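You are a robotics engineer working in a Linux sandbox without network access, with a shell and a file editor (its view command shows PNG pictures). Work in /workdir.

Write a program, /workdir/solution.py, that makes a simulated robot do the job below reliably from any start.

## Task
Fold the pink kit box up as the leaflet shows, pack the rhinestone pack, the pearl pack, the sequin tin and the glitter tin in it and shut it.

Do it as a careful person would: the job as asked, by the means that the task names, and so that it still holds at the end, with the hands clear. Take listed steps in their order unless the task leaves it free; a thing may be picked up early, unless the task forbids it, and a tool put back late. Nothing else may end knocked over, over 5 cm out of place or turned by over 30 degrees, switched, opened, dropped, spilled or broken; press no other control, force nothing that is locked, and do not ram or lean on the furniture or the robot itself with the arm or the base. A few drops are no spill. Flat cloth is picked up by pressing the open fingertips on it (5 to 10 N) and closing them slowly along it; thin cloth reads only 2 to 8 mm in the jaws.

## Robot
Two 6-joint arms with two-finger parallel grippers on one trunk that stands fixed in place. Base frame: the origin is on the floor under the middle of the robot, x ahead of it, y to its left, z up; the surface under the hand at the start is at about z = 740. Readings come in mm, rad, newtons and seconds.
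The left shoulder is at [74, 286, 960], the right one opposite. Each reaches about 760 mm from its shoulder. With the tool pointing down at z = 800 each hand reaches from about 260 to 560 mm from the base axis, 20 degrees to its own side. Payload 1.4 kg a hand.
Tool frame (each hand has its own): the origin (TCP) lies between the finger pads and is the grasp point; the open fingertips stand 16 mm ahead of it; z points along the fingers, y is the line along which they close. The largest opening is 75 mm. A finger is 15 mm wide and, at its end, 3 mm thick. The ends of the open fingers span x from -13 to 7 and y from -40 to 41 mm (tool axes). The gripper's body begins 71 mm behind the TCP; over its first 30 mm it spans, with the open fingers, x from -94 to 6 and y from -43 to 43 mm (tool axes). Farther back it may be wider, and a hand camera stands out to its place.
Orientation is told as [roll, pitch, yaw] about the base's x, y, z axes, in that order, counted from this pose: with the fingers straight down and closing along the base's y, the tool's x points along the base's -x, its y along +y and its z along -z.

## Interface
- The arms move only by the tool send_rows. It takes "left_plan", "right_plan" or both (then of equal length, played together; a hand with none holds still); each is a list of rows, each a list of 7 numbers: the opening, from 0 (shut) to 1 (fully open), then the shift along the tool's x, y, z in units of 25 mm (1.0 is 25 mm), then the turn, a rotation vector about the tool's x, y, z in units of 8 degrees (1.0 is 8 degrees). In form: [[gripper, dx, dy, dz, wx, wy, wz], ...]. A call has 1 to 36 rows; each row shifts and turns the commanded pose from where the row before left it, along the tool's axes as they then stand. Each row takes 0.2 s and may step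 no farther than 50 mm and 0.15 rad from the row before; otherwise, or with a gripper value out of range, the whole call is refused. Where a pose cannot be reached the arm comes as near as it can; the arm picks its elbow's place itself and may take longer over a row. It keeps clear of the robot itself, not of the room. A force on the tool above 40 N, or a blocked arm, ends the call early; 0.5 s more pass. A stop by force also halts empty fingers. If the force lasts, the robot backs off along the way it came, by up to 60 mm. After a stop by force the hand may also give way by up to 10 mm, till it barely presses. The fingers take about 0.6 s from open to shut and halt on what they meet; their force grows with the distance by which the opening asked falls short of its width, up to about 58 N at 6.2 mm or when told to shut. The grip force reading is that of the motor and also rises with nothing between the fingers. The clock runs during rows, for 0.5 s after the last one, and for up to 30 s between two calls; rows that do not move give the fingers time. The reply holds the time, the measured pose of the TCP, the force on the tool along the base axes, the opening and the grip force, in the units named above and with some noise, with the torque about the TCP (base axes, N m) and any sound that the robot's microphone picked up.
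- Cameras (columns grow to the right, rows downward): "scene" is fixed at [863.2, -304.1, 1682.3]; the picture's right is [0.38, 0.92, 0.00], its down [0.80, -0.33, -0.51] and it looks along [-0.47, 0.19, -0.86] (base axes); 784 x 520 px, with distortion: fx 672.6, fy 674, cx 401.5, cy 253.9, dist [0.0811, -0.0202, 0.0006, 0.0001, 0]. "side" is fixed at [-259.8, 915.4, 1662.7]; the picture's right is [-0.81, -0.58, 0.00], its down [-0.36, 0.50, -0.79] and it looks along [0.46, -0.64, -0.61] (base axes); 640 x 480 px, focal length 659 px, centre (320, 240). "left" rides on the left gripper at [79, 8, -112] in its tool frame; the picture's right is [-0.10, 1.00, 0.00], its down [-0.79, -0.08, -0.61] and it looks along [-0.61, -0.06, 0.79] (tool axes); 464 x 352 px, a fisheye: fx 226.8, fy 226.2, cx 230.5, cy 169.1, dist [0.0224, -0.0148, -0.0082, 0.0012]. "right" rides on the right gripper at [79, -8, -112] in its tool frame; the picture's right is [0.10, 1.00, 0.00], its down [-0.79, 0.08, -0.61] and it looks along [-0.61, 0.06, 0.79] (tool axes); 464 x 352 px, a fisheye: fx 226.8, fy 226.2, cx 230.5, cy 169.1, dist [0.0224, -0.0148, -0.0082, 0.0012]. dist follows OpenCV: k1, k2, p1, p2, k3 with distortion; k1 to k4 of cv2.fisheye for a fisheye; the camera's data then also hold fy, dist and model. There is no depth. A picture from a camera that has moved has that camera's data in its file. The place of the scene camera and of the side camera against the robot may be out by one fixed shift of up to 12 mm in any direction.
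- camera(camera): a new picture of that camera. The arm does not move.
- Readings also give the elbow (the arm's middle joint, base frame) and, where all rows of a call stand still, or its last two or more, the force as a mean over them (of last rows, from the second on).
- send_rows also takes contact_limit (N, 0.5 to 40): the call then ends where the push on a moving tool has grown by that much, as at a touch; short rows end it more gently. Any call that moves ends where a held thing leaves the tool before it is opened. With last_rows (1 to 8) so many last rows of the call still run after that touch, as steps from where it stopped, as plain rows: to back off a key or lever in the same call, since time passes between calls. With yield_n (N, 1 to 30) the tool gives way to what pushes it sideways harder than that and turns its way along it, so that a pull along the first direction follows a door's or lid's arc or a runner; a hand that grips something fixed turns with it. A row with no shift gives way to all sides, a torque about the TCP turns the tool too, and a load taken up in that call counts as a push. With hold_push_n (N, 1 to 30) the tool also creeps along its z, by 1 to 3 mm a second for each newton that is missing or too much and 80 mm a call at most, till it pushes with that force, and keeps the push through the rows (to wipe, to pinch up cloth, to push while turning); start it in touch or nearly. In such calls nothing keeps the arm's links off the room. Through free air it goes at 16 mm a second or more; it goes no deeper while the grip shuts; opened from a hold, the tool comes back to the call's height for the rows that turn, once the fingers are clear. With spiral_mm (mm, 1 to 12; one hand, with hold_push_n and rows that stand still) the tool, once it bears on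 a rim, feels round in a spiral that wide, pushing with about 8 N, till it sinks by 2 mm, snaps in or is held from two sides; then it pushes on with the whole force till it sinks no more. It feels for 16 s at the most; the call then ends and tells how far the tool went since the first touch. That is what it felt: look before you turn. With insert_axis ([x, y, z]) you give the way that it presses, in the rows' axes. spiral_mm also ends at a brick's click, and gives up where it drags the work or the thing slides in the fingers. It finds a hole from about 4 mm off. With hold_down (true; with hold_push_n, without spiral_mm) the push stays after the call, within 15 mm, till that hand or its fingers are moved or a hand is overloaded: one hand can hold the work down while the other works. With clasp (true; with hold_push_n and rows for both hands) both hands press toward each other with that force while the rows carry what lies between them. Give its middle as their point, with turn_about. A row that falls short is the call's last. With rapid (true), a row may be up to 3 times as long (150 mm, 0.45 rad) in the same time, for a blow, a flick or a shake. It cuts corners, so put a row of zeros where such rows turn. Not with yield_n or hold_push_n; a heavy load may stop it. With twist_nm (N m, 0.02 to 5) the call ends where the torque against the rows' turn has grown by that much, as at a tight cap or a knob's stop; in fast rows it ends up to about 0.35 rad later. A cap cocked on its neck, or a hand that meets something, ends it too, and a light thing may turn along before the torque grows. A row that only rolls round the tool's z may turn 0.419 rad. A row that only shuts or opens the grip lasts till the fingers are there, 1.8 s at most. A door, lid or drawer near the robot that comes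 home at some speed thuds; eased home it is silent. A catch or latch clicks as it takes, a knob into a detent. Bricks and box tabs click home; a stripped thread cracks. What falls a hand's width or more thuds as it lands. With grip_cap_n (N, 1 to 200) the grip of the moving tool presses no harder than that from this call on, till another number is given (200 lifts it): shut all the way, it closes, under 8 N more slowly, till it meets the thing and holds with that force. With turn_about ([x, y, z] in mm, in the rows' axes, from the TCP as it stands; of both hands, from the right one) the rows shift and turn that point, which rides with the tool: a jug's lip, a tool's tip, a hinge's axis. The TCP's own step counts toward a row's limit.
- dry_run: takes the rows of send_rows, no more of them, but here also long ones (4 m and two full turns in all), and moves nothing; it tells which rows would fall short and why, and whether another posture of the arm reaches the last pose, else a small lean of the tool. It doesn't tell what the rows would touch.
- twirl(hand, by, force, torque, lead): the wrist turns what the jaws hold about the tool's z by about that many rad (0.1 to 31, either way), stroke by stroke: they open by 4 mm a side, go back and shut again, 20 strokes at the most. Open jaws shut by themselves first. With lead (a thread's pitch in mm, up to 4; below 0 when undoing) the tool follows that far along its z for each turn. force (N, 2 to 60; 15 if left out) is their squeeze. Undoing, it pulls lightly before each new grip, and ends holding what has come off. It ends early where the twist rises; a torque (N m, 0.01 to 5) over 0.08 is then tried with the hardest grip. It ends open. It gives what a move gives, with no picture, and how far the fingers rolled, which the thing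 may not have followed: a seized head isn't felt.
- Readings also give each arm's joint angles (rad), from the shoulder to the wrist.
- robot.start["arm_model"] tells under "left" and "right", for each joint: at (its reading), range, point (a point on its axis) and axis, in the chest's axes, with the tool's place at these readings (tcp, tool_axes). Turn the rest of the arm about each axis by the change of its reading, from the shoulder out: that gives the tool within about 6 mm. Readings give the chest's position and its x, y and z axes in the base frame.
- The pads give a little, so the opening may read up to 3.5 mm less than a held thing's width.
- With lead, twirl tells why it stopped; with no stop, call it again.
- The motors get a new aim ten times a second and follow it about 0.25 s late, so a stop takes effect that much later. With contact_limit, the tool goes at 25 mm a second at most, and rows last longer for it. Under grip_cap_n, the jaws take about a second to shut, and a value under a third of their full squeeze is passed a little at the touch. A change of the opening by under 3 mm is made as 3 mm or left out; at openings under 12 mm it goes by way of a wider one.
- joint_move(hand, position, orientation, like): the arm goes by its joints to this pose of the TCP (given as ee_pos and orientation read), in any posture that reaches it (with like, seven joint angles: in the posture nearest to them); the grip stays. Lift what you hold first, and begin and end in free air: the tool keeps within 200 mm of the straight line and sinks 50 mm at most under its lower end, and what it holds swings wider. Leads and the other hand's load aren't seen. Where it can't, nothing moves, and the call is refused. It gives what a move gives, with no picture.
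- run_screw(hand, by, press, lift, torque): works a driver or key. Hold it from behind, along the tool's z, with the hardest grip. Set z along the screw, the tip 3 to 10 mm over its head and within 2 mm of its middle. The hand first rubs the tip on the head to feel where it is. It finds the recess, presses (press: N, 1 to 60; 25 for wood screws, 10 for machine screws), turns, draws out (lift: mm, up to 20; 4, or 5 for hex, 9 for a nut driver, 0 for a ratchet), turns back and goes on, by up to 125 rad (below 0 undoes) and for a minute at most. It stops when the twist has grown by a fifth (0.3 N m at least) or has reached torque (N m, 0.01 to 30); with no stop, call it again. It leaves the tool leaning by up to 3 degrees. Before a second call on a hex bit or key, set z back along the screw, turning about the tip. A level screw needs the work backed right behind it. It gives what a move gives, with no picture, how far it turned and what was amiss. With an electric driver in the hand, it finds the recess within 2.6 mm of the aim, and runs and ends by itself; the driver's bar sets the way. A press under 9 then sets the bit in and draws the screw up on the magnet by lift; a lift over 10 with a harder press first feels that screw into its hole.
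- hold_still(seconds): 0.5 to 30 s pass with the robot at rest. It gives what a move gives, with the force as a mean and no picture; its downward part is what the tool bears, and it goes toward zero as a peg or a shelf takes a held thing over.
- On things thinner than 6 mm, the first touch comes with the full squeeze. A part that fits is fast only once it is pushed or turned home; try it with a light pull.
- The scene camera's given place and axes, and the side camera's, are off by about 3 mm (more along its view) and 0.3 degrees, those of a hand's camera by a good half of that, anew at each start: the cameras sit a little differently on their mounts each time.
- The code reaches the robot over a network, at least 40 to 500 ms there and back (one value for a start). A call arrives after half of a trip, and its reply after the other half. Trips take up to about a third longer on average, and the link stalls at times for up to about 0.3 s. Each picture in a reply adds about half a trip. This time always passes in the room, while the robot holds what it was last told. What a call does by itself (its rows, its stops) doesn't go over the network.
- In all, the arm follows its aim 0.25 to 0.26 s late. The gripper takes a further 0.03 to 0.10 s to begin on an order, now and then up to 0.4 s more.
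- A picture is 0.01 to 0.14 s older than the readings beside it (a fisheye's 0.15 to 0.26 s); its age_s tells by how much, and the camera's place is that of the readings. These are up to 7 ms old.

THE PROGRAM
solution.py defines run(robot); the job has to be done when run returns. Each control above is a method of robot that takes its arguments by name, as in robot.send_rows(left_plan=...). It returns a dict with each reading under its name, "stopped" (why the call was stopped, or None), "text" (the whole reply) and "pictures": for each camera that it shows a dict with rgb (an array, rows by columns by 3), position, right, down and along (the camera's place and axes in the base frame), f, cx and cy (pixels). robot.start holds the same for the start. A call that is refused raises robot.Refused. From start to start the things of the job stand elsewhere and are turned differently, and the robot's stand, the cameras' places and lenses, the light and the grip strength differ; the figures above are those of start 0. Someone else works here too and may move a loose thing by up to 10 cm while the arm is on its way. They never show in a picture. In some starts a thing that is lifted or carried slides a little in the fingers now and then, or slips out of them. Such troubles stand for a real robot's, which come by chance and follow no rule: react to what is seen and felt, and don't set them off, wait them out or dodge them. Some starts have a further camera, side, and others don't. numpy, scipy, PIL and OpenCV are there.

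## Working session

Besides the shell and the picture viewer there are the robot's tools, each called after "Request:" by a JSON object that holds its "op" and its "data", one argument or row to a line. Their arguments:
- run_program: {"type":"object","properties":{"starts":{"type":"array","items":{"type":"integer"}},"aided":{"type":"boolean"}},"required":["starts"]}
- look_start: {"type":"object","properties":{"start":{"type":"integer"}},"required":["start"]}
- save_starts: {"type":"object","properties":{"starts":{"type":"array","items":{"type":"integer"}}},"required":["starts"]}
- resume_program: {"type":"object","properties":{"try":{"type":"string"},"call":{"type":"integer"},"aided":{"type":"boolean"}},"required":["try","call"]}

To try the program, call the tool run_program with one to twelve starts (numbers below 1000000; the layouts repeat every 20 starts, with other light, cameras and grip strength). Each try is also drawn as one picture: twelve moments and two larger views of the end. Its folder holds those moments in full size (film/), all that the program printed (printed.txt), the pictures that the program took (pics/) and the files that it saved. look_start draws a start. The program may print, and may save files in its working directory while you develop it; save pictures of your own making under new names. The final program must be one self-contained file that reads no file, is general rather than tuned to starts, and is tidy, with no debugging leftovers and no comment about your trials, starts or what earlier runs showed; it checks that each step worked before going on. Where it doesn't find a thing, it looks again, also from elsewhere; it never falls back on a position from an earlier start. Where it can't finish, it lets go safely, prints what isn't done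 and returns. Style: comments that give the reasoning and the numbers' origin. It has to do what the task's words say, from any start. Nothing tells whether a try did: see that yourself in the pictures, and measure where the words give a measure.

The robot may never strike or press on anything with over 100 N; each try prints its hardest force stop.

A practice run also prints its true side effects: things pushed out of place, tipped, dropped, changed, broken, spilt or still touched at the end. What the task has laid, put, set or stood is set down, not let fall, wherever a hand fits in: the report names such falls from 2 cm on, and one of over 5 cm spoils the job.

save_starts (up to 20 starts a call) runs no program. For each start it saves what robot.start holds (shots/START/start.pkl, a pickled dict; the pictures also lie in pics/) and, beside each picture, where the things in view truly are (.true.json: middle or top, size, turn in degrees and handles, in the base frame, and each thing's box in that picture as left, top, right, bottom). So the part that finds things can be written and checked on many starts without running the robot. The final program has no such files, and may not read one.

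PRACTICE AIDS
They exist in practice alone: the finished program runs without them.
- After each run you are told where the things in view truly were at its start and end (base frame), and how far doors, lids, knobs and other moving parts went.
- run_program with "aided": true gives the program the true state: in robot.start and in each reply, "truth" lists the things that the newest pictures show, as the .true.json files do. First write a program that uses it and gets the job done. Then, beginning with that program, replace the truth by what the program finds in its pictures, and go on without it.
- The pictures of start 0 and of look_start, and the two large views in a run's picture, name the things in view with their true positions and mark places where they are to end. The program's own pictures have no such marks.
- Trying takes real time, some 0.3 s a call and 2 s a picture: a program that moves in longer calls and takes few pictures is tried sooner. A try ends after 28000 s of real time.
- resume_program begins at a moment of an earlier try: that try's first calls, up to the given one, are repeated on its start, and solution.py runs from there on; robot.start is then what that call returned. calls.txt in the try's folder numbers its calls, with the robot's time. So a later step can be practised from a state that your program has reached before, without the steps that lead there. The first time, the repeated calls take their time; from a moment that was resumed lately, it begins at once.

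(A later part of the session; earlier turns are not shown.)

```bash
cd /workdir && cat src/03_cam* src/04_box* src/05_see* src/06_find*
```

```text
# ---------------------------------------------------------------- cameras

class Cam:
    """One picture with its lens. T is the camera's pose (right, down, along), at first as given."""

    def __init__(self, picture):
        self.rgb = picture["rgb"]
        self.f = np.array([picture["f"], picture.get("fy", picture["f"])])
        self.c = np.array([picture["cx"], picture["cy"]])
        self.fisheye = picture.get("model") == "fisheye"
        self.dist = np.array(picture.get("dist", np.zeros(5)), float)
        axes = np.column_stack([picture["right"], picture["down"], picture["along"]])
        self.T = pose(square(axes), picture["position"])

    def project(self, points, T=None):
        p = app(inv(self.T if T is None else T), np.atleast_2d(points))
        k = self.dist
        if self.fisheye:
            r = np.hypot(p[..., 0], p[..., 1]) + 1e-9
            t = np.arctan2(r, p[..., 2])
            t2 = np.minimum(t * t, 2.0)
            scale = t * (1 + t2 * (k[0] + t2 * (k[1] + t2 * (k[2] + t2 * k[3])))) / r
            return p[..., :2] * scale[..., None] * self.f + self.c
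        depth = np.maximum(p[..., 2], 1.0)
        x, y = p[..., 0] / depth, p[..., 1] / depth
        r2 = np.minimum(x * x + y * y, 1.5)
        scale = 1 + r2 * (k[0] + r2 * (k[1] + r2 * k[4]))
        return np.stack([x * scale + 2 * k[2] * x * y + k[3] * (r2 + 2 * x * x),
                         y * scale + k[2] * (r2 + 2 * y * y) + 2 * k[3] * x * y], -1) * self.f + self.c

    def rays(self, pixels):
        """Unit directions, in the camera's axes, of these pixels."""
        n, k = (np.atleast_2d(pixels) - self.c) / self.f, self.dist
        if self.fisheye:
            r = t = np.linalg.norm(n, axis=1) + 1e-9
            for _ in range(8):
                t2 = np.minimum(t * t, 2.0)
                t = r / (1 + t2 * (k[0] + t2 * (k[1] + t2 * (k[2] + t2 * k[3]))))
            return np.column_stack([n * (np.sin(t) / r)[:, None], np.cos(t)])
        n = cv2.undistortPoints(n[:, None], np.eye(3), k)[:, 0]
        return unit(np.column_stack([n, np.ones(len(n))]))

    def on_plane(self, pixels, z):
        d = self.rays(pixels) @ self.T[:3, :3].T
        return self.T[:3, 3] + d * ((z - self.T[2, 3]) / d[:, 2])[:, None]


# ---------------------------------------------------------------- the box

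# The flat blank, in mm from the middle of its base and of the card's 3 mm: u across, v toward the lid.
# Each panel: the panel it hangs on, a point on the crease, the heading away from the crease, its outline.
def mirrored(half):
    return half + [(-u, v) for u, v in half[::-1]]


PANELS = {
    "base": (None, (0, 0), 0, mirrored([(81.5, -86.5), (81.5, 86.5)])),
    "front wall": ("base", (0, -86.5), -90, mirrored([(80.5, -139.5), (80.5, -86.5)])),
    "wall top": ("front wall", (0, -139.5), -90, mirrored([(79.7, -146.5), (79.7, -139.5)])),
    "inner wall": ("wall top", (0, -146.5), -90, mirrored(
        [(26, -197), (29, -200), (61, -200), (64, -197), (76, -197), (79.5, -146.5)])),
    "back wall": ("base", (0, 86.5), 90, mirrored([(80.5, 86.5), (80.5, 139.5)])),
    "lid": ("back wall", (0, 139.5), 90, mirrored([(76.5, 139.5), (76.5, 303)])),
    "lid flap": ("lid", (0, 303), 90, mirrored([(73, 303), (59.3, 349.3)])),
}
for _name, _s in (("left", -1), ("right", 1)):
    for _part, (_parent, _at, _out, _shape) in {
        " side": ("base", (81.5, 0), 90 - 90 * _s, [(81.5, -83), (134.4, -83), (134.4, 84.5), (81.5, 84.5)]),
        " front ear": (_name + " side", (108, -83), -90, [(84.5, -142.7), (122.3, -142.7), (132.7, -122.7), (132.7, -83), (84.5, -83)]),
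        " back ear": (_name + " side", (108, 84.5), 90, [(84.5, 84.5), (132.7, 84.5), (132.7, 124.7), (122.3, 144.3), (84.5, 144.3)]),
        " lid wing": ("lid", (75.5, 225), 90 - 90 * _s, [(75.5, 146), (87.7, 150), (96.3, 156.7), (110, 175), (121, 196.7),
                                                         (121, 281.3), (75.5, 298.6)]),
    }.items():
        PANELS[_name + _part] = (_parent, (_s * _at[0], _at[1]), _out, [(_s * u, v) for u, v in _shape][::_s])
CREASES = {name: pose(rot(Z, out), (*at, 0)) for name, (_, at, out, _) in PANELS.items()}


def carried(name):
    """This panel and all that hang on it."""
    return [name] + [n for child in PANELS if PANELS[child][0] == name for n in carried(child)]


class Box:
    """The box as it is believed to be: the pose of its base and the angle of each crease."""

    def __init__(self, T, angles=None):
        self.T = T
        self.angles = dict.fromkeys(PANELS, 0.0) | (angles or {})

    def folded(self, angles):
        return Box(self.T, self.angles | angles)

    def frames(self):
        """For each panel, the pose that takes its place on the flat blank to its place in the room."""
        frames = {None: self.T}
        for name, (parent, *_) in PANELS.items():
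            fold = pose(spin(1, -math.radians(self.angles[name])), np.zeros(3))
            frames[name] = frames[parent] @ CREASES[name] @ fold @ inv(CREASES[name])
        del frames[None]
        return frames

    def crease(self, name):
        """A frame on the crease: x toward the panel where it lies unfolded, z the way that it folds."""
        return self.frames()[PANELS[name][0]] @ CREASES[name]

    def outlines(self):
        """The corners of each panel."""
        return {name: app(T, np.pad(PANELS[name][3], ((0, 0), (0, 1)))) for name, T in self.frames().items()}

    def room(self, middles, radii, but=()):
        """How far these balls stay from the card."""
        least = np.full(middles.shape[:-2], np.inf)
        for name, T in self.frames().items():
            if name not in but:
                p, outline = app(inv(T), middles), np.array(PANELS[name][3])
                beside = np.maximum(np.maximum(outline.min(0) - p[..., :2], p[..., :2] - outline.max(0)), 0)
                least = np.minimum(least, (np.sqrt((beside ** 2).sum(-1) + p[..., 2] ** 2) - radii - 1.5).min(-1))
        return least


# ---------------------------------------------------------------- seeing the box

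NAMES = list(PANELS)
PLAN_CORNER = np.array([-150, -220])
PLAN = np.full((590, 300), -1, np.int16)  # which panel lies at each square millimetre of the blank
for _i, _name in enumerate(NAMES):
    cv2.fillPoly(PLAN, [np.int32((np.array(PANELS[_name][3]) - PLAN_CORNER) * 16)], _i, shift=4)


def panel_at(p):
    i = np.clip(np.rint(p[..., :2] - PLAN_CORNER), 0, [299, 589]).astype(int)
    return PLAN[i[..., 1], i[..., 0]]


def edge_points(step=6):
    """Points along the panels' outlines: panel, place, outward normal, and the crease they lie on (-1: a cut)."""
    found = []
    for i, (name, (parent, _, _, outline)) in enumerate(PANELS.items()):
        for a, b in zip(np.array(outline), np.roll(outline, -1, 0)):
            length = np.linalg.norm(b - a)
            normal = unit([b[1] - a[1], a[0] - b[0], 0])
            for t in np.linspace(3, length - 3, max(1, round(length / step))) if length > 9 else []:
                p = np.r_[a + (b - a) * t / length, 0]
                j = int(panel_at(p + 1.6 * normal))
                crease = -1 if j < 0 or j == i else i if NAMES[j] == parent else j if PANELS[NAMES[j]][0] == name else -1
                found.append((i, p, normal, crease))
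    return [np.array(x) for x in zip(*found)]


EDGE_PANEL, EDGE_AT, EDGE_NORMAL, EDGE_CREASE = edge_points()


def hue_saturation_value(rgb):
    return np.moveaxis(cv2.cvtColor(rgb.astype("f4") / 255, cv2.COLOR_RGB2HSV), -1, 0)


def is_board(rgb):
    hue, saturation, _ = hue_saturation_value(rgb)
    return (np.abs(hue - 180) < 26) & (saturation > 0.15)


def is_pink(rgb):
    r, g, b = np.moveaxis(rgb, -1, 0)
    return (r > 1.12 * g + 6) & (b > 0.72 * g) & (r > 50)


def is_card(rgb):
    """Pink in the shade, up to white where the picture is overexposed."""
    return is_pink(rgb) | (rgb[..., 0] > 200) & (rgb[..., 0] > rgb[..., 1] - 12)


class View(Cam):
    """A picture made ready for finding edges. The balls are the parts of the robot that may hide things."""

    def __init__(self, picture, balls):
        super().__init__(picture)
        self.balls = balls
        self.given = self.T  # its pose before any fit
        self.doubt = (7.0, 0.006)  # about that pose: mm and rad
        self.smooth = cv2.GaussianBlur(self.rgb.astype("f4"), (0, 0), 0.7)

    def colours(self, pixels):
        p = np.ascontiguousarray(pixels, "f4")
        return cv2.remap(self.smooth, p.reshape(len(p), -1, 2), None, cv2.INTER_LINEAR).reshape(p.shape[:-1] + (3,))

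    def sees(self, points, frames=(), own=None):
        """Which points are in the picture and hidden neither by the robot nor by other panels."""
        eye, p = self.T[:3, 3], self.project(points)
        reach = np.linalg.norm(points - eye, axis=1)
        rays = (points - eye) / reach[:, None]
        seen = (p > 6).all(1) & (p < np.array(self.rgb.shape[1::-1]) - 7).all(1) & (rays @ self.T[:3, 2] > 0.5)
        middles, radii = self.balls[0] - eye, self.balls[1]
        along = rays @ middles.T
        hit = ((middles ** 2).sum(1) - along ** 2 < (radii + 0.008 * along) ** 2) & (along > radii + 15) & (along < reach[:, None])
        seen &= ~hit.any(1)
        for i, T in enumerate(frames):
            start, way = app(inv(T), eye), rays @ T[:3, :3]
            for face in (-1.5, 1.5):
                t = (face - start[2]) / np.where(np.abs(way[:, 2]) < 1e-6, 1e-6, way[:, 2])
                seen &= ~((t > 0) & (t < reach - 5) & (own != i) & (panel_at(start + way * t[:, None]) == i))
        return seen

    def edges(self, box, only=NAMES):
        """The box's edges as this picture should show them: the rim of each panel's near face."""
        frames = np.array(list(box.frames().values()))
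        fold = np.array([box.angles[n] for n in NAMES])[EDGE_CREASE] * (EDGE_CREASE >= 0)
        k = np.flatnonzero(((EDGE_CREASE < 0) | (fold > 25)) & np.isin(EDGE_PANEL, [NAMES.index(n) for n in only]))
        T, normal = frames[EDGE_PANEL[k]], EDGE_NORMAL[k]
        eye = unit(app(inv(T), self.T[:3, 3]) - EDGE_AT[k])
        up = np.sign(eye[:, 2])
        # Inside a fold the two faces meet short of the crease.
        at = EDGE_AT[k] + np.outer(1.5 * up, Z) - normal * (1.5 * np.tan(np.radians(np.minimum(fold[k], 120)) / 2) * (up > 0))[:, None]
        cut = (EDGE_CREASE[k] < 0) & ((eye * normal).sum(1) > 0)  # the card's thickness shows
        offsets = np.stack([0 * normal, np.cross(Z, normal), normal, np.outer(-3 * up * cut, Z)], 1)
        points = app(T, at[:, None] + offsets)
        keep = self.sees(points[:, 0], frames, EDGE_PANEL[k]) & (np.abs(eye[:, 2]) > 0.1)
        p = self.project(points[keep].reshape(-1, 3)).reshape(-1, 4, 2)
        across = unit((p[:, 1] - p[:, 0])[:, ::-1] * [1, -1] + 1e-9)
        across *= np.sign(((p[:, 2] - p[:, 0]) * across).sum(1))[:, None]
        return dict(panel=EDGE_PANEL[k][keep], at=at[keep], point=points[keep, 0], pixel=p[:, 0], across=across,
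                    band=((p[:, 3] - p[:, 0]) * across).sum(1), crease=EDGE_CREASE[k][keep] >= 0)

    def contrast(self, edges, steps):
        """How well each edge fits when shifted across itself by these steps (pixels): 0 to 1."""
        along = edges["across"][:, None, ::-1] * [1, -1]

        def colour(offset):
            p = edges["pixel"][:, None] + (steps + offset)[..., None] * edges["across"][:, None]
            return (self.colours(p - 1.5 * along) + self.colours(p) + self.colours(p + 1.5 * along)) / 3

        def change(offset):
            return np.linalg.norm(np.log((colour(offset - 0.9) + 15) / (colour(offset + 0.9) + 15)), axis=-1)

        zero = np.zeros((len(along), 1))
        strength = np.maximum((change(zero) + change(edges["band"][:, None])) / 2 - 0.02, 0)
        return strength / (strength + 0.2) * is_card(colour(zero - 2.0))

    def pinkness(self):
        return 1.0 * is_pink(self.smooth) - is_board(self.smooth)

    def cover(self, box):
        """How much more card than board, in square millimetres, the picture shows within the box's outline."""
        shape = np.zeros(self.rgb.shape[:2], "u1")
        for corners in box.outlines().values():
            rim = np.linspace(corners, np.roll(corners, -1, 0), 4, endpoint=False, axis=1).reshape(-1, 3)  # the lens bends lines
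            cv2.fillPoly(shape, [np.int32(self.project(rim) * 16)], 1, shift=4)
        return self.pinkness[shape > 0].sum() * (gap(self.T, box.T)[0] / self.f[0]) ** 2

    def support(self, box, only):
        """The contrast along the box's edges, less what any line would get. The cover rules out gross errors."""
        edges = self.edges(box, only)
        lines = (self.contrast(edges, np.array([-0.8, 0, 0.8])).max(1) - 0.15).sum() if len(edges["at"]) else 0.0
        return lines + self.cover(box) / 200


def fit_box(box, views, free, doubt, ranges, only=NAMES):
    """Fits the box's place, the free creases and the views' poses to the edges of these panels.

    The edges are sought within the ranges (pixels), one after the other. Returns the box and the share
    of its edges that were found."""
    spread = np.r_[doubt, doubt, doubt / 150, [4.0] * len(free), np.repeat([view.doubt for view in views], 3)]
    n = 3 + len(free)

    def unpack(x):
        x = x * spread
        angles = {name: box.angles[name] + d for name, d in zip(free, x[3:n])}
        return (Box(box.T @ pose(spin(2, x[2]), [x[0], x[1], 0]), box.angles | angles),
                [view.given @ twist(d) for view, d in zip(views, x[n:].reshape(-1, 6))])

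    def misfit(x):
        moved, eyes = unpack(x)
        frames = np.array(list(moved.frames().values()))
        pixels = [view.project(app(frames[e["panel"]], e["at"][:, None])[:, 0], eye) for view, eye, e in zip(views, eyes, found)]
        return np.concatenate([((p - e["pixel"]) * e["across"]).sum(1) for p, e in zip(pixels, found)])

    x = np.zeros(len(spread))
    for reach in ranges:
        moved, eyes = unpack(x)
        found, weights = [], []
        for view, eye in zip(views, eyes):
            view.T = eye
            # The fixed cameras stand far off, so the same shift is fewer pixels in them.
            e, steps = view.edges(moved, only), np.arange(-reach - 0.5, reach + 0.6, 0.5) * (1 if view.fisheye else 0.7)
            if len(e["at"]):
                c = view.contrast(e, steps)
                i, k = np.argmax((c * (1 - 0.4 * (steps / steps[-1]) ** 2))[:, 1:-1], 1) + 1, np.arange(len(c))
                before, best, after = c[k, i - 1], c[k, i], c[k, i + 1]
                fine = np.clip(0.5 * (before - after) / np.minimum(before - 2 * best + after, -1e-4), -1, 1)
                e["pixel"] = e["pixel"] + (steps[i] + fine * (steps[1] - steps[0]))[:, None] * e["across"]
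                weights.append(np.clip((best - 0.1) / 0.3, 0, 1) * np.where(e["crease"], 0.3, 1))
            found.append(e)
        if sum(w.sum() for w in weights) < 15:
            return box, 0.0
        weights, r = np.concatenate(weights), misfit(x)
        J = np.column_stack([(misfit(x + d) - r) / 0.01 for d in 0.01 * np.eye(len(x))])
        dx = np.zeros(len(x))
        for scale in np.geomspace(reach, max(0.7, reach / 4), 6):
            # Neighbouring points err alike, so each counts as if it were good to only 2.5 px.
            w = weights / (1 + ((r + J @ dx) / scale) ** 2) ** 2 / 2.5 ** 2
            dx = -np.linalg.solve(J.T @ (w[:, None] * J) + np.eye(len(x)), J.T @ (w * r) + x)
        x = x + dx
    moved, eyes = unpack(x)
    for view, eye in zip(views, eyes):
        view.T = eye
    cuts = ~np.concatenate([e["crease"] for e in found])
    return moved, ((np.abs(misfit(x)) < 1.3) & (weights > 0.3))[cuts].sum() / max(cuts.sum(), 30)


def best_choice(box, views, choices):
    """The box folded in that one of these ways which the views support best."""
    panels = {n for name in choices[0] for n in carried(name)}
    return max((box.folded(choice) for choice in choices), key=lambda b: sum(view.support(b, panels) for view in views))


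def any_angle(name, least=0, most=124):
    return [{name: angle} for angle in np.arange(least, most + 1, 2.0)]


def pose_weight(view, box, mount):
    """The matrix that turns an error in the tool's pose into the rms shift of the edges, in fifths of a pixel."""
    e = view.edges(box)
    J = np.column_stack([((view.project(e["point"], view.T @ inv(mount) @ twist(d) @ mount) - e["pixel"]) * e["across"]).sum(1) / d.max()
                         for d in np.diag([0.1] * 3 + [0.001] * 3)])
    return np.linalg.cholesky(J.T @ J / len(J) + 1e-9 * np.eye(6)).T / 0.2


# ---------------------------------------------------------------- finding things

LEVEL = 750.5  # the middle of the card where it lies on the board: table 740, board 9, half of 3
BOARD = np.array([170, 440])  # half the board's sides


def search(views, outlines, evidence, around, reach, yaws, cell=4):
    """The level pose near a point at which these outlines best cover the evidence, with none round them."""
    rim = 6  # cells
    k = math.ceil((max(np.linalg.norm(p, axis=1).max() for p in outlines) * 1.2) / cell) + rim
    m = math.ceil(reach / cell)
    y, x = grid(*[cell * np.arange(-k - m, k + m + 1)] * 2)
    around = np.r_[around[:2], LEVEL]
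    points, side = around + np.column_stack([x, y, 0 * x]), 2 * (k + m) + 1
    maps = [(evidence(view.colours(view.project(points).reshape(side, side, 2)))
             * view.sees(points).reshape(side, side)).astype("f4") for view in views]
    best = -np.inf, None
    for yaw in yaws:
        score = 0
        for view, found in zip(views, maps):
            eye, shape = view.T[:3, 3] - around, np.zeros((2 * k + 1,) * 2, "f4")
            for p in (outline @ rot(Z, yaw).T for outline in outlines):
                p = eye + (p - eye) * (eye[2] / np.maximum(eye[2] - p[:, 2:], 20))  # as it shows on the plane
                cv2.fillPoly(shape, [np.int32((p[:, :2] / cell + k) * 16)], 1.0, shift=4)
            ring = cv2.dilate(shape, np.ones((2 * rim + 1,) * 2)) - shape
            score = score + cv2.matchTemplate(found, shape / shape.sum() - ring / ring.sum(), cv2.TM_CCORR)
        if score.max() > best[0]:
            j, i = np.unravel_index(score.argmax(), score.shape)
            best = score.max(), pose(rot(Z, yaw), around + cell * np.array([i - m, j - m, 0]))
    return best[1]


def search_box(views, box, reach, turn):
    """The box, folded as it is believed to be, moved to where the views show card of that shape."""
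    outlines = list(Box(np.eye(4), box.angles).outlines().values())
    yaws = heading(box.T[:3, 0]) + np.arange(-turn, turn + 1, 3)
    return Box(search(views, outlines, lambda rgb: is_card(rgb) - 1.0 * is_board(rgb), box.T[:3, 3], reach, yaws), box.angles)


def search_board(views, box):
    """The pose of the board under the blank, with its axes running like the blank's."""
    outline = np.array([[-1, -1, 0], [1, -1, 0], [1, 1, 0], [-1, 1, 0]]) * np.r_[BOARD, 0]
    T = box.T
    for reach, turns, cell in ((200, np.arange(-30, 31, 2), 6), (12, np.arange(-2, 2.1, 0.5), 2.5)):
        T = search(views, [outline], lambda rgb: 2.0 * is_board(rgb) + is_card(rgb) - 1, T[:3, 3], reach,
                   heading(T[:3, 0]) + turns, cell)
    return T


def inside(board, points):
    """How far these points lie inside the board's edge."""
    return (BOARD - np.abs(app(inv(board), points)[..., :2])).min(-1)


class Thing:
    """A pack or a tin, 18 mm high. T is the pose of its middle where it was last seen."""

    WAYS = np.array([polar(1, angle) for angle in range(0, 360, 15)])

    def __init__(self, name, half, hues, least_saturation):
        self.name, self.half, self.hues, self.least_saturation = name, np.array(half), hues, least_saturation
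        self.round = half[0] == half[1]
        rim = self.half * (self.WAYS if self.round else self.WAYS / np.abs(self.WAYS).max(1, keepdims=True))
        self.corners = np.array([[x, y, z] for x, y in rim for z in (-9, 9)])
        self.T = self.in_box = None  # in_box: its pose in the box's frame, once it is packed

    def place(self, box):
        return self.T if self.in_box is None else box.T @ self.in_box

    def room(self, box, middles, radii):
        """How far these balls stay from it."""
        p = np.abs(app(inv(self.place(box)), middles))
        beside = (np.hypot(p[..., 0], p[..., 1]) - self.half[0] if self.round
                  else np.linalg.norm(np.maximum(p[..., :2] - self.half, 0), axis=-1))
        return (np.hypot(np.maximum(beside, 0), np.maximum(p[..., 2] - 9, 0)) - radii).min(-1)

    def patch(self, view, board):
        """The best patch of its colour and about its size, on or near the board: merit, outline and place."""
        hue, saturation, value = hue_saturation_value(view.smooth)
        teal = hue[is_board(view.smooth)]
        # Green and blue lie next to the board's teal, which shifts with the light.
        other = np.abs(hue - (np.median(teal) if len(teal) > 3000 else 180)) > 19
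        mask = (hue > self.hues[0]) & (hue < self.hues[1]) & other & (saturation > self.least_saturation) & (value > 0.08)
        mask = cv2.morphologyEx(np.uint8(mask), cv2.MORPH_OPEN, np.ones((3, 3)))
        mask = cv2.morphologyEx(mask, cv2.MORPH_CLOSE, np.ones((5, 5)))  # across the print
        patches = []
        for contour in cv2.findContours(mask, cv2.RETR_EXTERNAL, cv2.CHAIN_APPROX_NONE)[0]:
            area, outline = cv2.contourArea(contour), contour[:, 0].astype(float)
            if area > 60:
                middle = view.on_plane(outline.mean(0), LEVEL + 7.5)[0]
                u, v, _ = app(inv(board), middle)
                share = area / cv2.contourArea(cv2.convexHull(view.project(middle + self.corners).astype("f4")))
                # The table ends just short of the board on the robot's side, and the floor there is brown.
                if 0.3 < share < 1.5 and -185 < u < BOARD[0] + 120 and abs(v) < BOARD[1] + 200:
                    patches.append((area * min(share, 1 / share) * area / cv2.contourArea(cv2.convexHull(contour)), outline, middle))
        return max(patches, key=lambda patch: patch[0], default=None)

    def find(self, views, board, box):
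        """Fits its pose to its outline in these views. Returns whether any of them shows it."""
        sights = [(view, *patch) for view in views if (patch := self.patch(view, board))]
        if not sights:
            return False
        middle = max(sights, key=lambda sight: sight[1])[3]
        sights = [(view, (outline @ self.WAYS.T).max(0)) for view, _, outline, at in sights if np.linalg.norm(at - middle) < 45]
        # It lies flat on the box's floor, the board or the table, or else it leans on the board's edge.
        in_box, depth = (np.abs(app(inv(box.T), middle)[:2]) < 80).all(), inside(board, middle)
        middle[2] = LEVEL + (10.5 if in_box else 7.5 if depth > 10 else -1.5 if depth < -45 else 4)
        spread = np.array([4, 0.15, 0.15]) if -45 <= depth <= 10 else np.array([0.5, 0.01, 0.01])

        def placed(x):
            return pose(expm([x[4], x[5], 0]) @ spin(2, x[2]), middle + x[[0, 1, 3]])

        def misfit(x, shown):
            corners = app(placed(x), self.corners)
            reaches = [(view.project(corners) @ self.WAYS.T).max(0) - reach for view, reach in sights]
            return np.r_[np.concatenate(reaches) * shown / 2, x[3:] / spread]

        def solve(x, shown):
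            return least_squares(misfit, x, args=(shown,), loss="soft_l1", f_scale=0.7, x_scale=np.r_[5, 5, 0.2, spread], max_nfev=25)

        yaws = [0] if self.round else np.radians([0, 45, 90, 135])
        x = min((solve([0, 0, yaw, 0, 0, 0], 1) for yaw in yaws), key=lambda fit: fit.cost).x
        corners, frames = app(placed(x), self.corners), list(box.frames().values())
        shown = [view.sees(corners, frames)[(view.project(corners) @ self.WAYS.T).argmax(0)] for view, _ in sights]
        self.T = placed(solve(x, 0.1 + 0.9 * np.concatenate(shown)).x)
        return True


def kit():
    return [Thing("rhinestone pack", (21, 30), (248, 322), 0.3),  # purple
            Thing("pearl pack", (21, 30), (85, 165), 0.25),  # green
            Thing("sequin tin", (22.5, 22.5), (200, 245), 0.42),  # blue
            Thing("glitter tin", (22.5, 22.5), (24, 64), 0.5)]  # gold
```

```bash
cd /workdir && cat src/07_rig* src/08_start* src/09_drag*
```

```text
# ---------------------------------------------------------------- moving and looking

# One way to do a step: the arm, its poses and joint angles in turn, its opening, the numbers that were
# chosen, and the way in which the other hand holds the box meanwhile. A lower score is better.
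Way = collections.namedtuple("Way", "score arm poses q width choice holder", defaults=[None])
AIM = unit([-0.3, 0, 0.95])  # in tool axes, the middle of what a hand's camera sees beyond the fingers


def best(ways, what):
    if not ways:
        raise Failed(f"no arm can {what}")
    return min(ways, key=lambda way: way.score)


def trunk_room(middles, radii):
    """How far the wrist and the hand stay from the bar that carries the arms."""
    return (np.hypot(np.maximum(middles[..., 0] - 162, 0), np.maximum(middles[..., 2] - 860, 0)) - radii)[..., 7:].min(-1)


class Rig:
    """Moves the arms and takes the pictures. It keeps what is known of the box, the board and the things."""

    def __init__(self, robot):
        self.robot = robot
        self.arms = self.left, self.right = Arm(robot.start, "left"), Arm(robot.start, "right")
        self.eyes = {name: None for name in ("scene", "side") if name in robot.start["pictures"]}  # their true poses
        self.box = self.board = None
        self.things = kit()
        self.clicks = 0

    def other(self, arm):
        return self.right if arm is self.left else self.left

    def call(self, control, **arguments):
        reply = getattr(self.robot, control)(**arguments)
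        for arm in self.arms if control != "camera" else []:
            arm.read(reply)
        self.clicks += str(reply.get("heard")).count("click")
        return reply

    def play(self, **options):
        """Sends the queued rows of both arms."""
        while arms := [arm for arm in self.arms if arm.queue]:
            count = min(36, max(len(arm.queue) for arm in arms))
            try:
                reply = self.call("send_rows", **{arm.hand + "_plan": arm.rows(count) for arm in arms}, **options)
                trouble = reply["stopped"] or next((reply[key] for key in reply if "out of reach" in key), None)
            except self.robot.Refused as refusal:
                trouble = str(refusal)
            if trouble:
                self.resync()
                raise (Slipped if "left the tool" in trouble else Stopped)(trouble)

    def resync(self):
        """Rows are relative, and after a stop their starting point is unknown. A move by joints sets it anew."""
        for arm in self.arms:
            arm.rebase()
        for arm in self.arms:
            with contextlib.suppress(self.robot.Refused):
                self.call("joint_move", hand=arm.hand, position=arm.command[:3, 3].tolist(), like=np.insert(arm.motors, 2, 0).tolist(),
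                          orientation=Rotation.from_matrix(arm.command[:3, :3] @ DOWN).as_euler("xyz").tolist())

    def wait(self, seconds):
        self.call("hold_still", seconds=seconds)

    def room(self, arm, middles, radii):
        """How far these balls stay from the robot's trunk and shoulder, the leaflet and the table."""
        x, y, z = np.moveaxis(middles, -1, 0)
        u, v, height = np.moveaxis(app(inv(self.board), middles), -1, 0)
        shoulder = (np.hypot(x - 70, y - arm.side * 295) - radii - 55)[..., 8:]
        # The leaflet stands beyond the middle of the board's far edge and leans away from it.
        leaflet = np.maximum((BOARD[0] + 15 - u) * 0.9 + (height + 10) * 0.42, abs(v + 35) - 260) - radii
        table = (z - LEVEL - 1.5 - radii)[..., radii > 9]
        return np.min([trunk_room(middles, radii), shoulder.min(-1), leaflet.min(-1), table.min(-1)], 0)

    def card_room(self, box, middles, radii, but=()):
        """How far these balls stay from the box and from the things."""
        things = [thing for thing in self.things if thing.T is not None and thing.name not in but]
        return np.min([box.room(middles, radii, but)] + [thing.room(box, middles, radii) for thing in things], 0)

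    def mutual(self, arm, q, width, other_q, other_width):
        """How far the arms stay from each other, in truth and as the robot reckons, which guards only the wrists."""
        other, n = self.other(arm), len(ARM_BALLS) + 4
        (a, r), (b, s) = arm.balls(q, width, nominal=True), other.balls(other_q, other_width, nominal=True)
        return np.minimum(apart(*arm.balls(q, width), *other.balls(other_q, other_width)),
                          apart(a[..., :n, :], r[:n], b[..., :n, :], s[:n]))

    def ways(self, arm, G, cost, width, boxes, choices, but=(), push=0, near=slice(None)):
        """Those of the candidates G, each a series of poses, that are in reach and clear: the best first.

        The poses picked by near are checked against the boxes, but for the panels that are to be touched."""
        q, spare = arm.ik(G)
        k = np.flatnonzero(spare.min(1) > 0.08)
        if not len(k):
            return []
        q, spare = q[k], spare[k].min(1)
        middles, radii = arm.balls(q, width)
        # The robot checks the command against its trunk, and to push, the command lies beyond the hand.
        commanded = trunk_room(*arm.balls(q + arm.give(q, -push * Z), width, nominal=True)) - 5
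        room = np.minimum(self.room(arm, middles, radii), commanded).min(1)
        card = np.min([self.card_room(box, middles[:, near], radii, but) for box in boxes], (0, 2))
        score = (cost[k] + 60 * short(spare, 0.3) + 0.5 * short(room, 20) + 10 * short(room, 6)
                 + 2 * short(card, 8) + 20 * short(card, 1))
        return [Way(score[i], arm, G[k[i]], q[i], width, [c[k[i]] for c in choices])
                for i in np.argsort(score) if room[i] > 0 and card[i] > -1]

    def pairs(self, workers, holders):
        """The best of the workers' ways, each with the best holder's way that keeps clear of it."""
        pairs, holders = [], holders[:400]
        q, scores = np.array([holder.q[-1] for holder in holders]), np.array([holder.score for holder in holders])
        for way in workers[:14] if holders else []:
            if any(pair.score < way.score + scores[0] for pair in pairs):
                break
            clear = np.min([self.mutual(holders[0].arm, q, holders[0].width, at, way.width) for at in way.q[::-2]], 0)
            total = way.score + scores + 0.4 * short(clear, 30) + 10 * short(clear, 10)
            if clear[total.argmin()] > 0:
                pairs.append(way._replace(score=total.min(), holder=holders[total.argmin()]))
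        return pairs

    def travel(self, arm, G, grip=None, floor=830):
        """Up, over and down to G by the lowest way that is clear. The fingertips end 12 mm below the hand's balls."""
        other, width, start = self.other(arm), max(arm.grip, grip or 0), arm.goal

        def lowest(q):
            middles, radii = arm.balls(q, 75)
            return (middles[:, 2] - radii).min()

        def clearance(path):
            """Where the way begins or ends close to something, it only has to lead away from that."""
            q = np.array(path)
            balls, places = arm.balls(q, width), arm.fk(q)[:, :3, 3]
            clear = np.min([self.room(arm, *balls), self.card_room(self.box, *balls) - 12,
                            self.mutual(arm, q, width, other.q, other.width)], 0)
            excused = [short(clear[end] + 0.1 * np.linalg.norm(places - places[end], axis=1), 15) for end in (0, -1)]
            return (clear + np.maximum(*excused)).min()

        def above(T, height, pull):
            """Far out, the arm gets higher only by drawing in."""
            return shift(short(lowest(arm.ik(T)[0]), height) * (Z + pull * unit((arm.foot - T[:3, 3]) * [1, 1, 0]))) @ T

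        found = []
        for rise, aside, pull in sorted(itertools.product((0, 35, 80, 140, 210), (0, 0.15, 0.32, 0.5), (0, 0.7)),
                                        key=lambda c: c[0] + 350 * c[1] + 30 * c[2]):
            with contextlib.suppress(Failed):
                high = above(G, floor + rise, pull)
                up, down = arm.line(start, above(start, floor + rise, pull), 25), arm.line(high, G, 20)
                middle = (up[-1] + arm.ik(high)[0]) / 2
                middle[0] += arm.sign[0] * arm.side * aside
                while lowest(middle) < floor + rise and middle[1] > arm.limits[1, 0] + 0.1:
                    middle[1] -= 0.04
                over = arm.swing(up[-1], middle) + arm.swing(middle, arm.ik(high)[0])
                clear = clearance([arm.q_goal] + up + over + down)
                found.append((clear - 0.01 * rise, up, over, down))
                if clear > 12:
                    break
        clear, up, over, down = max(found, key=lambda way: way[0], default=(-1, [], [], []))
        if clear < 0:
            raise Failed(f"no clear way for the {arm.hand} arm to {G[:3, 3].round()}")
        arm.add(up, 0 * Z).add(over, grip=grip).add(down).touch = TIP
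        self.play()

    def park(self, *arms):
        """High up on its own side, where it neither hides the box nor is in the other arm's way."""
        for arm in arms:
            G = pose(lean(180 + arm.side * 10, arm.side * 10, 10), [300, arm.side * 400 + 30, 930])
            if gap(arm.goal, G)[0] > 25:
                self.travel(arm, G)

    def grip(self, way):
        """Comes in along the fingers and shuts them on a wall."""
        self.travel(way.arm, way.poses[0], way.width)
        way.arm.to(way.poses[1], 12).to(grip=0, rows=4)
        self.play()

    def release(self, arm, opening, back=55):
        """Ends the push first, since the hand would drop as the fingers open, and draws back along them."""
        arm.to(push=0 * Z).to(grip=opening, rows=3).toward(arm.goal @ shift(-back * Z), 15)
        self.play(grip_cap_n=200)  # lifts any limit on the squeeze

    def let_go(self):
        """Takes both hands off whatever they may touch."""
        for arm in self.arms:
            arm.cancel()
        for arm in self.arms:
            if arm.push.any() or self.box and self.card_room(self.box, *arm.balls(arm.q, arm.width)) < 30:
                with contextlib.suppress(Failed):
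                    self.release(arm, min(75, arm.width + 18), 60)

    @contextlib.contextmanager
    def recovering(self):
        try:
            yield
        except Failed as trouble:
            print("letting go:", trouble)
            self.let_go()

    def prepare(self, camera, picture):
        view = View(picture, [np.concatenate(parts) for parts in zip(*(arm.balls(arm.q, arm.width) for arm in self.arms))])
        if camera not in self.eyes:
            arm = self.left if camera == "left" else self.right
            view.T = view.given = arm.pose @ inv(arm.nominal(arm.motors)) @ view.T
            view.doubt = (1.5, 0.004)
        elif self.eyes[camera] is not None:
            view.T = view.given = self.eyes[camera]
            view.doubt = (0.4, 0.0006)
        return view

    def view(self, camera):
        if camera not in self.eyes:
            self.wait(0.5)  # a hand's picture is older than the readings
        return self.prepare(camera, self.call("camera", camera=camera)["pictures"][camera])

    def fixed_views(self):
        return [self.view(camera) for camera in self.eyes]

    def peer(self, point, offset):
        """A picture of this point by whichever hand's camera gets nearest to that offset from it."""
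        ways = []
        for arm in self.arms:
            azimuth = heading(point - arm.foot)
            turn, toward, by, back = grid(np.arange(-120, 121, 20), [-60, 0, 60], [0, 15, 30], [0, 50, 100])
            R, eye = lean(azimuth + 180 + turn, azimuth + toward, by), point + offset - np.outer(back, np.r_[polar(1, azimuth), 0])
            off_aim = np.degrees(np.arccos(np.clip((R @ AIM * unit(point - eye)).sum(1), -1, 1)))
            G = pose(R, eye - R @ arm.mount[:3, 3])
            cost = 0.5 * off_aim + 0.15 * back + 0.02 * abs(turn) + 0.02 * np.linalg.norm(G[:, :3, 3] - arm.goal[:3, 3], axis=1)
            ways += self.ways(arm, np.stack([G @ shift(30 * Z), G], 1), cost, 75, [self.box], [])[:1]
        way = best(ways, "look there")
        self.park(self.other(way.arm))
        self.travel(way.arm, way.poses[-1], 75)
        return self.view(way.arm.hand)

    def look(self, views=(), *doubts, only=NAMES):
        """Finds the box anew. Each doubt is a list of ways in which some of its creases may now stand."""
        views = list(views) + self.fixed_views()
        named = {name for choices in doubts for name in choices[0]}
        sure = [name for name in only if not any(name in carried(n) for n in named)]
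        box, share = fit_box(self.box, views, [], 10, (14, 8, 4, 2), sure)
        if share < 0.55:  # it may have been moved
            for view in views:
                view.T = view.given
            elsewhere, more = fit_box(search_box(views, self.box, 130, 30), views, [], 10, (14, 8, 4, 2), sure)
            box, share = fit_box(elsewhere if more > share + 0.1 else box, views, [], 4, (4, 2), sure)
        if share < 0.3:
            raise Failed("the box is not seen")
        for choices in doubts:
            box = best_choice(box, views, choices)
        fitted, _ = fit_box(box, views, [name for name in only if name in named or box.angles[name] > 3], 4, (5, 3, 2), only)
        self.box = Box(fitted.T, box.angles | {name: max(0.0, fitted.angles[name]) for name in named})
        return views


def tries(count, complaint):
    yield from range(count)
    raise Failed(complaint)


# ---------------------------------------------------------------- getting ready

def find_blank(rig):
    """Finds the blank and the board. The fixed cameras' poses are fitted to the blank, which thus sets the frame."""
    views = [rig.prepare(camera, rig.robot.start["pictures"][camera]) for camera in rig.eyes]
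    rig.box = search_box(views, Box(shift([400, 100, LEVEL])), 300, 90)
    rig.board = search_board(views, rig.box)
    for tried in tries(3, "the blank is not seen"):
        for arm in rig.arms:  # out of the cameras' way, and elsewhere each time
            rig.travel(arm, pose(lean(180), [300 - 30 * tried, arm.side * (400 + 50 * tried) + 30, 930 + 30 * tried]))
        views = rig.fixed_views()
        rig.box, share = fit_box(search_box(views, Box(shift([400, 100, LEVEL])), 300, 90), views, [], 30, (12, 6, 3, 2))
        if share > 0.55:
            rig.eyes = {camera: view.T for camera, view in zip(rig.eyes, views)}
            rig.board = search_board(views, rig.box)
            for thing in rig.things:
                thing.find(views, rig.board, rig.box)
            return


def shoot(rig, arm):
    """Adds what a picture of the flat blank tells about this arm's errors."""
    view = rig.view(arm.hand)
    expected, view.doubt = view.given, (20, 0.06)
    for search_first in (False, True):
        view.T = expected
        view.given = rig.box.T @ inv(search_box([view], rig.box, 70, 15).T) @ expected if search_first else expected
        _, share = fit_box(rig.box, [view], [], 0.01, (30, 20, 12, 6, 3, 2, 2))
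        if share > 0.7 and len(view.edges(rig.box)["at"]) > 80:
            arm.shots.append((arm.motors, arm.way, view.T @ inv(arm.mount), pose_weight(view, rig.box, arm.mount)))
            return arm.calibrate()


def calibrate(rig, arm):
    """Shows the hand's camera the blank from postures like those of the work; high up while the errors are unknown."""
    other, draw = rig.other(arm), np.random.default_rng(0).uniform
    rig.park(other)
    for _ in tries(20, f"the {arm.hand} hand's camera does not see the blank"):
        if len(arm.shots) >= 11:
            return
        with rig.recovering():
            # The fixed cameras tell whether the blank has stayed. If so, their noise is not taken over.
            before = rig.box
            for _ in tries(500, "no posture to look from"):
                p = app(rig.box.T, [draw(-130, 130), draw(-170, 250 if arm.side > 0 else 100), 150 if len(arm.shots) < 3 else draw(55, 110)])
                azimuth = heading(p - arm.foot)
                G = pose(lean(azimuth + 180 + draw(-80, 80), azimuth + draw(-70, 70), draw(0, 45)), p)
                q, spare = arm.ik(G)
                if spare > 0.2 and min(rig.room(arm, *arm.balls(q, 75)), rig.mutual(arm, q, 75, other.q, 75)) > 40:
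                    break
            rig.travel(arm, G, floor=800)
            rig.look()
            distance, angle = gap(before.T, rig.box.T)
            if distance < 3 and angle < 0.015:
                rig.box = before
            shoot(rig, arm)


def find_thing(rig, thing):
    """Looks for it with the fixed cameras, then from above the box and from along the board."""
    rig.park(*rig.arms)
    if thing.find(rig.look(), rig.board, rig.box):
        return
    for point in [app(rig.board, [0, v, 0]) for v in (-240, -420)] + [rig.box.T[:3, 3], app(rig.board, [0, 250, 0])]:
        with rig.recovering():
            if thing.find([rig.peer(point, 300 * Z)] + rig.fixed_views(), rig.board, rig.box):
                return
    raise Failed(f"the {thing.name} is not seen")


def get_ready(rig):
    find_blank(rig)
    for arm in (rig.right, rig.left):
        calibrate(rig, arm)
    for thing in rig.things:
        if thing.T is None:
            find_thing(rig, thing)


# ---------------------------------------------------------------- holding and sliding the box

SIDES = ["left side", "right side"]
ROLLS = [0, -10, 10, -20, 20, -30, 30]


def jaws_at(F, y, flip, roll, tilt, width, x, z):
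    """The jaws across a crease F, with the tip of the inner pad at (x, y, z).

    Tilt leans the fingers to point outward, roll leans them along the crease, flip turns the hand round."""
    y, flip, roll, tilt, width, x, z = np.broadcast_arrays(y, flip, roll, tilt, width, x, z)
    upright = lean(90 * flip)
    R = spin(1, -np.radians(tilt)) @ spin(0, np.radians(roll)) @ upright
    corner = np.where(roll == 0, -2.5, np.where(roll * flip < 0, 5, -10))  # the lowest place on the fingertip's end
    tip = np.stack([corner, -np.sign(upright[..., 0, 1]) * width / 2, 16 + 0 * corner], -1)
    return F @ pose(R, np.stack([x, y, z], -1) - (R @ tip[..., None])[..., 0])


def side_grips(rig, arm, box, name, then, places, height=18):
    """Ways to take a side by its faces, and then to give the box each of these motions and the side each angle."""
    F = box.crease(name)
    v, flip, roll = grid(places, [1, -1], ROLLS)
    upright = jaws_at(F, v * np.sign(F[:3, 1] @ box.T[:3, 1]), flip, roll, 0, 0, 0, height)
    G = [motion @ hinged(F, angle - 90) @ upright for motion, angle in [(np.eye(4), box.angles[name])] + then]
    G = np.stack([G[0] @ shift(-50 * Z)] + G, 1)
    reach = arm.ik(G[:, -1] @ shift(-55 * Z))[1]  # to draw back at the end
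    cost = 0.1 * abs(roll) + 0.1 * abs(v - places[0]) + 500 * short(reach, 0.08)
    return rig.ways(arm, G, cost, 28, [box], [[name] * len(v)], but=[name, "base"], near=slice(2))


def plan_drag(rig, T):
    """The box is slid by a side that is up, with that side 2 mm off the board. The grip is above what is packed."""
    box, ways = rig.box, []
    motions = [shift(2 * Z) @ between(box.T, T, t) @ inv(box.T) for t in (0, 0.5, 1)] + [T @ inv(box.T)]
    for arm, name in itertools.product(rig.arms, SIDES):
        if box.angles[name] > 55:
            ways += side_grips(rig, arm, box, name, [(motion, box.angles[name]) for motion in motions], [0, 25, -25], 24)[:1]
    return best(ways, "slide the box there")


def drag(rig, T):
    way = plan_drag(rig, T)
    rig.park(rig.other(way.arm))
    rig.grip(way)
    for G in way.poses[2:]:
        way.arm.to(G, 8)
    rig.play()
    way.arm.to(shift(-way.arm.lag() * [1, 1, 0]) @ way.arm.goal, 4)  # friction has held it back
    rig.play()
    way.arm.q_goal = way.arm.q
    rig.box = Box(T, rig.box.angles)
    rig.release(way.arm, way.width)
    rig.look([rig.view(way.arm.hand)])


def sites(rig, middle):
    """Places on the board to which the box can slide without meeting anything, the nearest to the middle first."""
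    box = rig.box
    skew = heading(rig.board[:3, 0])  # the box may also turn from the board's way toward the robot's
    u, v, yaw = grid(np.arange(-75, 76, 15), np.arange(-300, 161, 15), np.arange(min(0, -skew) - 10, max(0, -skew) + 15, 10))
    T = rig.board @ pose(spin(2, np.radians(yaw)), np.column_stack([u, v, 0 * u]))
    T = T[np.argsort(np.linalg.norm(T[:, :2, 3] - middle, axis=1) + 2 * abs(yaw + skew) + abs(yaw))]
    shape = Box(np.eye(4), box.angles)
    corners = app(T, np.vstack(list(shape.outlines().values())))
    raised = np.where(corners[..., 2] > LEVEL + 20, corners[..., 0], np.inf)
    T = T[(app(inv(rig.board), corners)[..., 0].max(1) < BOARD[0] + 22) & (raised.min(1) > 185)]  # the leaflet and the trunk
    loose = [app(thing.T, thing.corners[::2] * [1, 1, 0]) for thing in rig.things if thing.T is not None and thing.in_box is None]
    points = np.vstack(loose + [np.zeros(3)])
    for site in T:
        room = shape.room(app(inv(between(box.T, site, np.linspace(0, 1, 9))), points), np.full(len(points), 9))
        if room.min() > min(12, room[0] - 1):
            yield site


def score(plan, box):
    try:
        return plan(box).score
    except Failed:
        return np.inf


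def choose_site(rig, plan, middle=(400, 80), good=14):
    """The score of the place at which the plan works best, and that place: None if the box had better stay."""
    found = [(score(plan, rig.box), None)]
    for site in itertools.islice(sites(rig, middle), 300) if max(rig.box.angles[name] for name in SIDES) > 55 else []:
        if found[-1][0] < good or len(found) > 12:
            break
        if (there := score(plan, Box(site, rig.box.angles))) < np.inf:
            with contextlib.suppress(Failed):
                found.append((there + 0.2 * plan_drag(rig, site).score, site))
    return min(found, key=lambda place: place[0] + (0 if place[1] is None else 8))


def bring(rig, plan, middle=(400, 80), good=14):
    """The plan's way, after the box has been slid to a better place for it if need be."""
    if choose_site(rig, plan, middle, good)[1] is not None:
        rig.park(*rig.arms)
        views = rig.look()
        for thing in rig.things:  # someone may have moved them
            if thing.in_box is None:
                thing.find(views, rig.board, rig.box)
        if (site := choose_site(rig, plan, middle, good)[1]) is not None:
            drag(rig, site)
    return plan(rig.box)
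```

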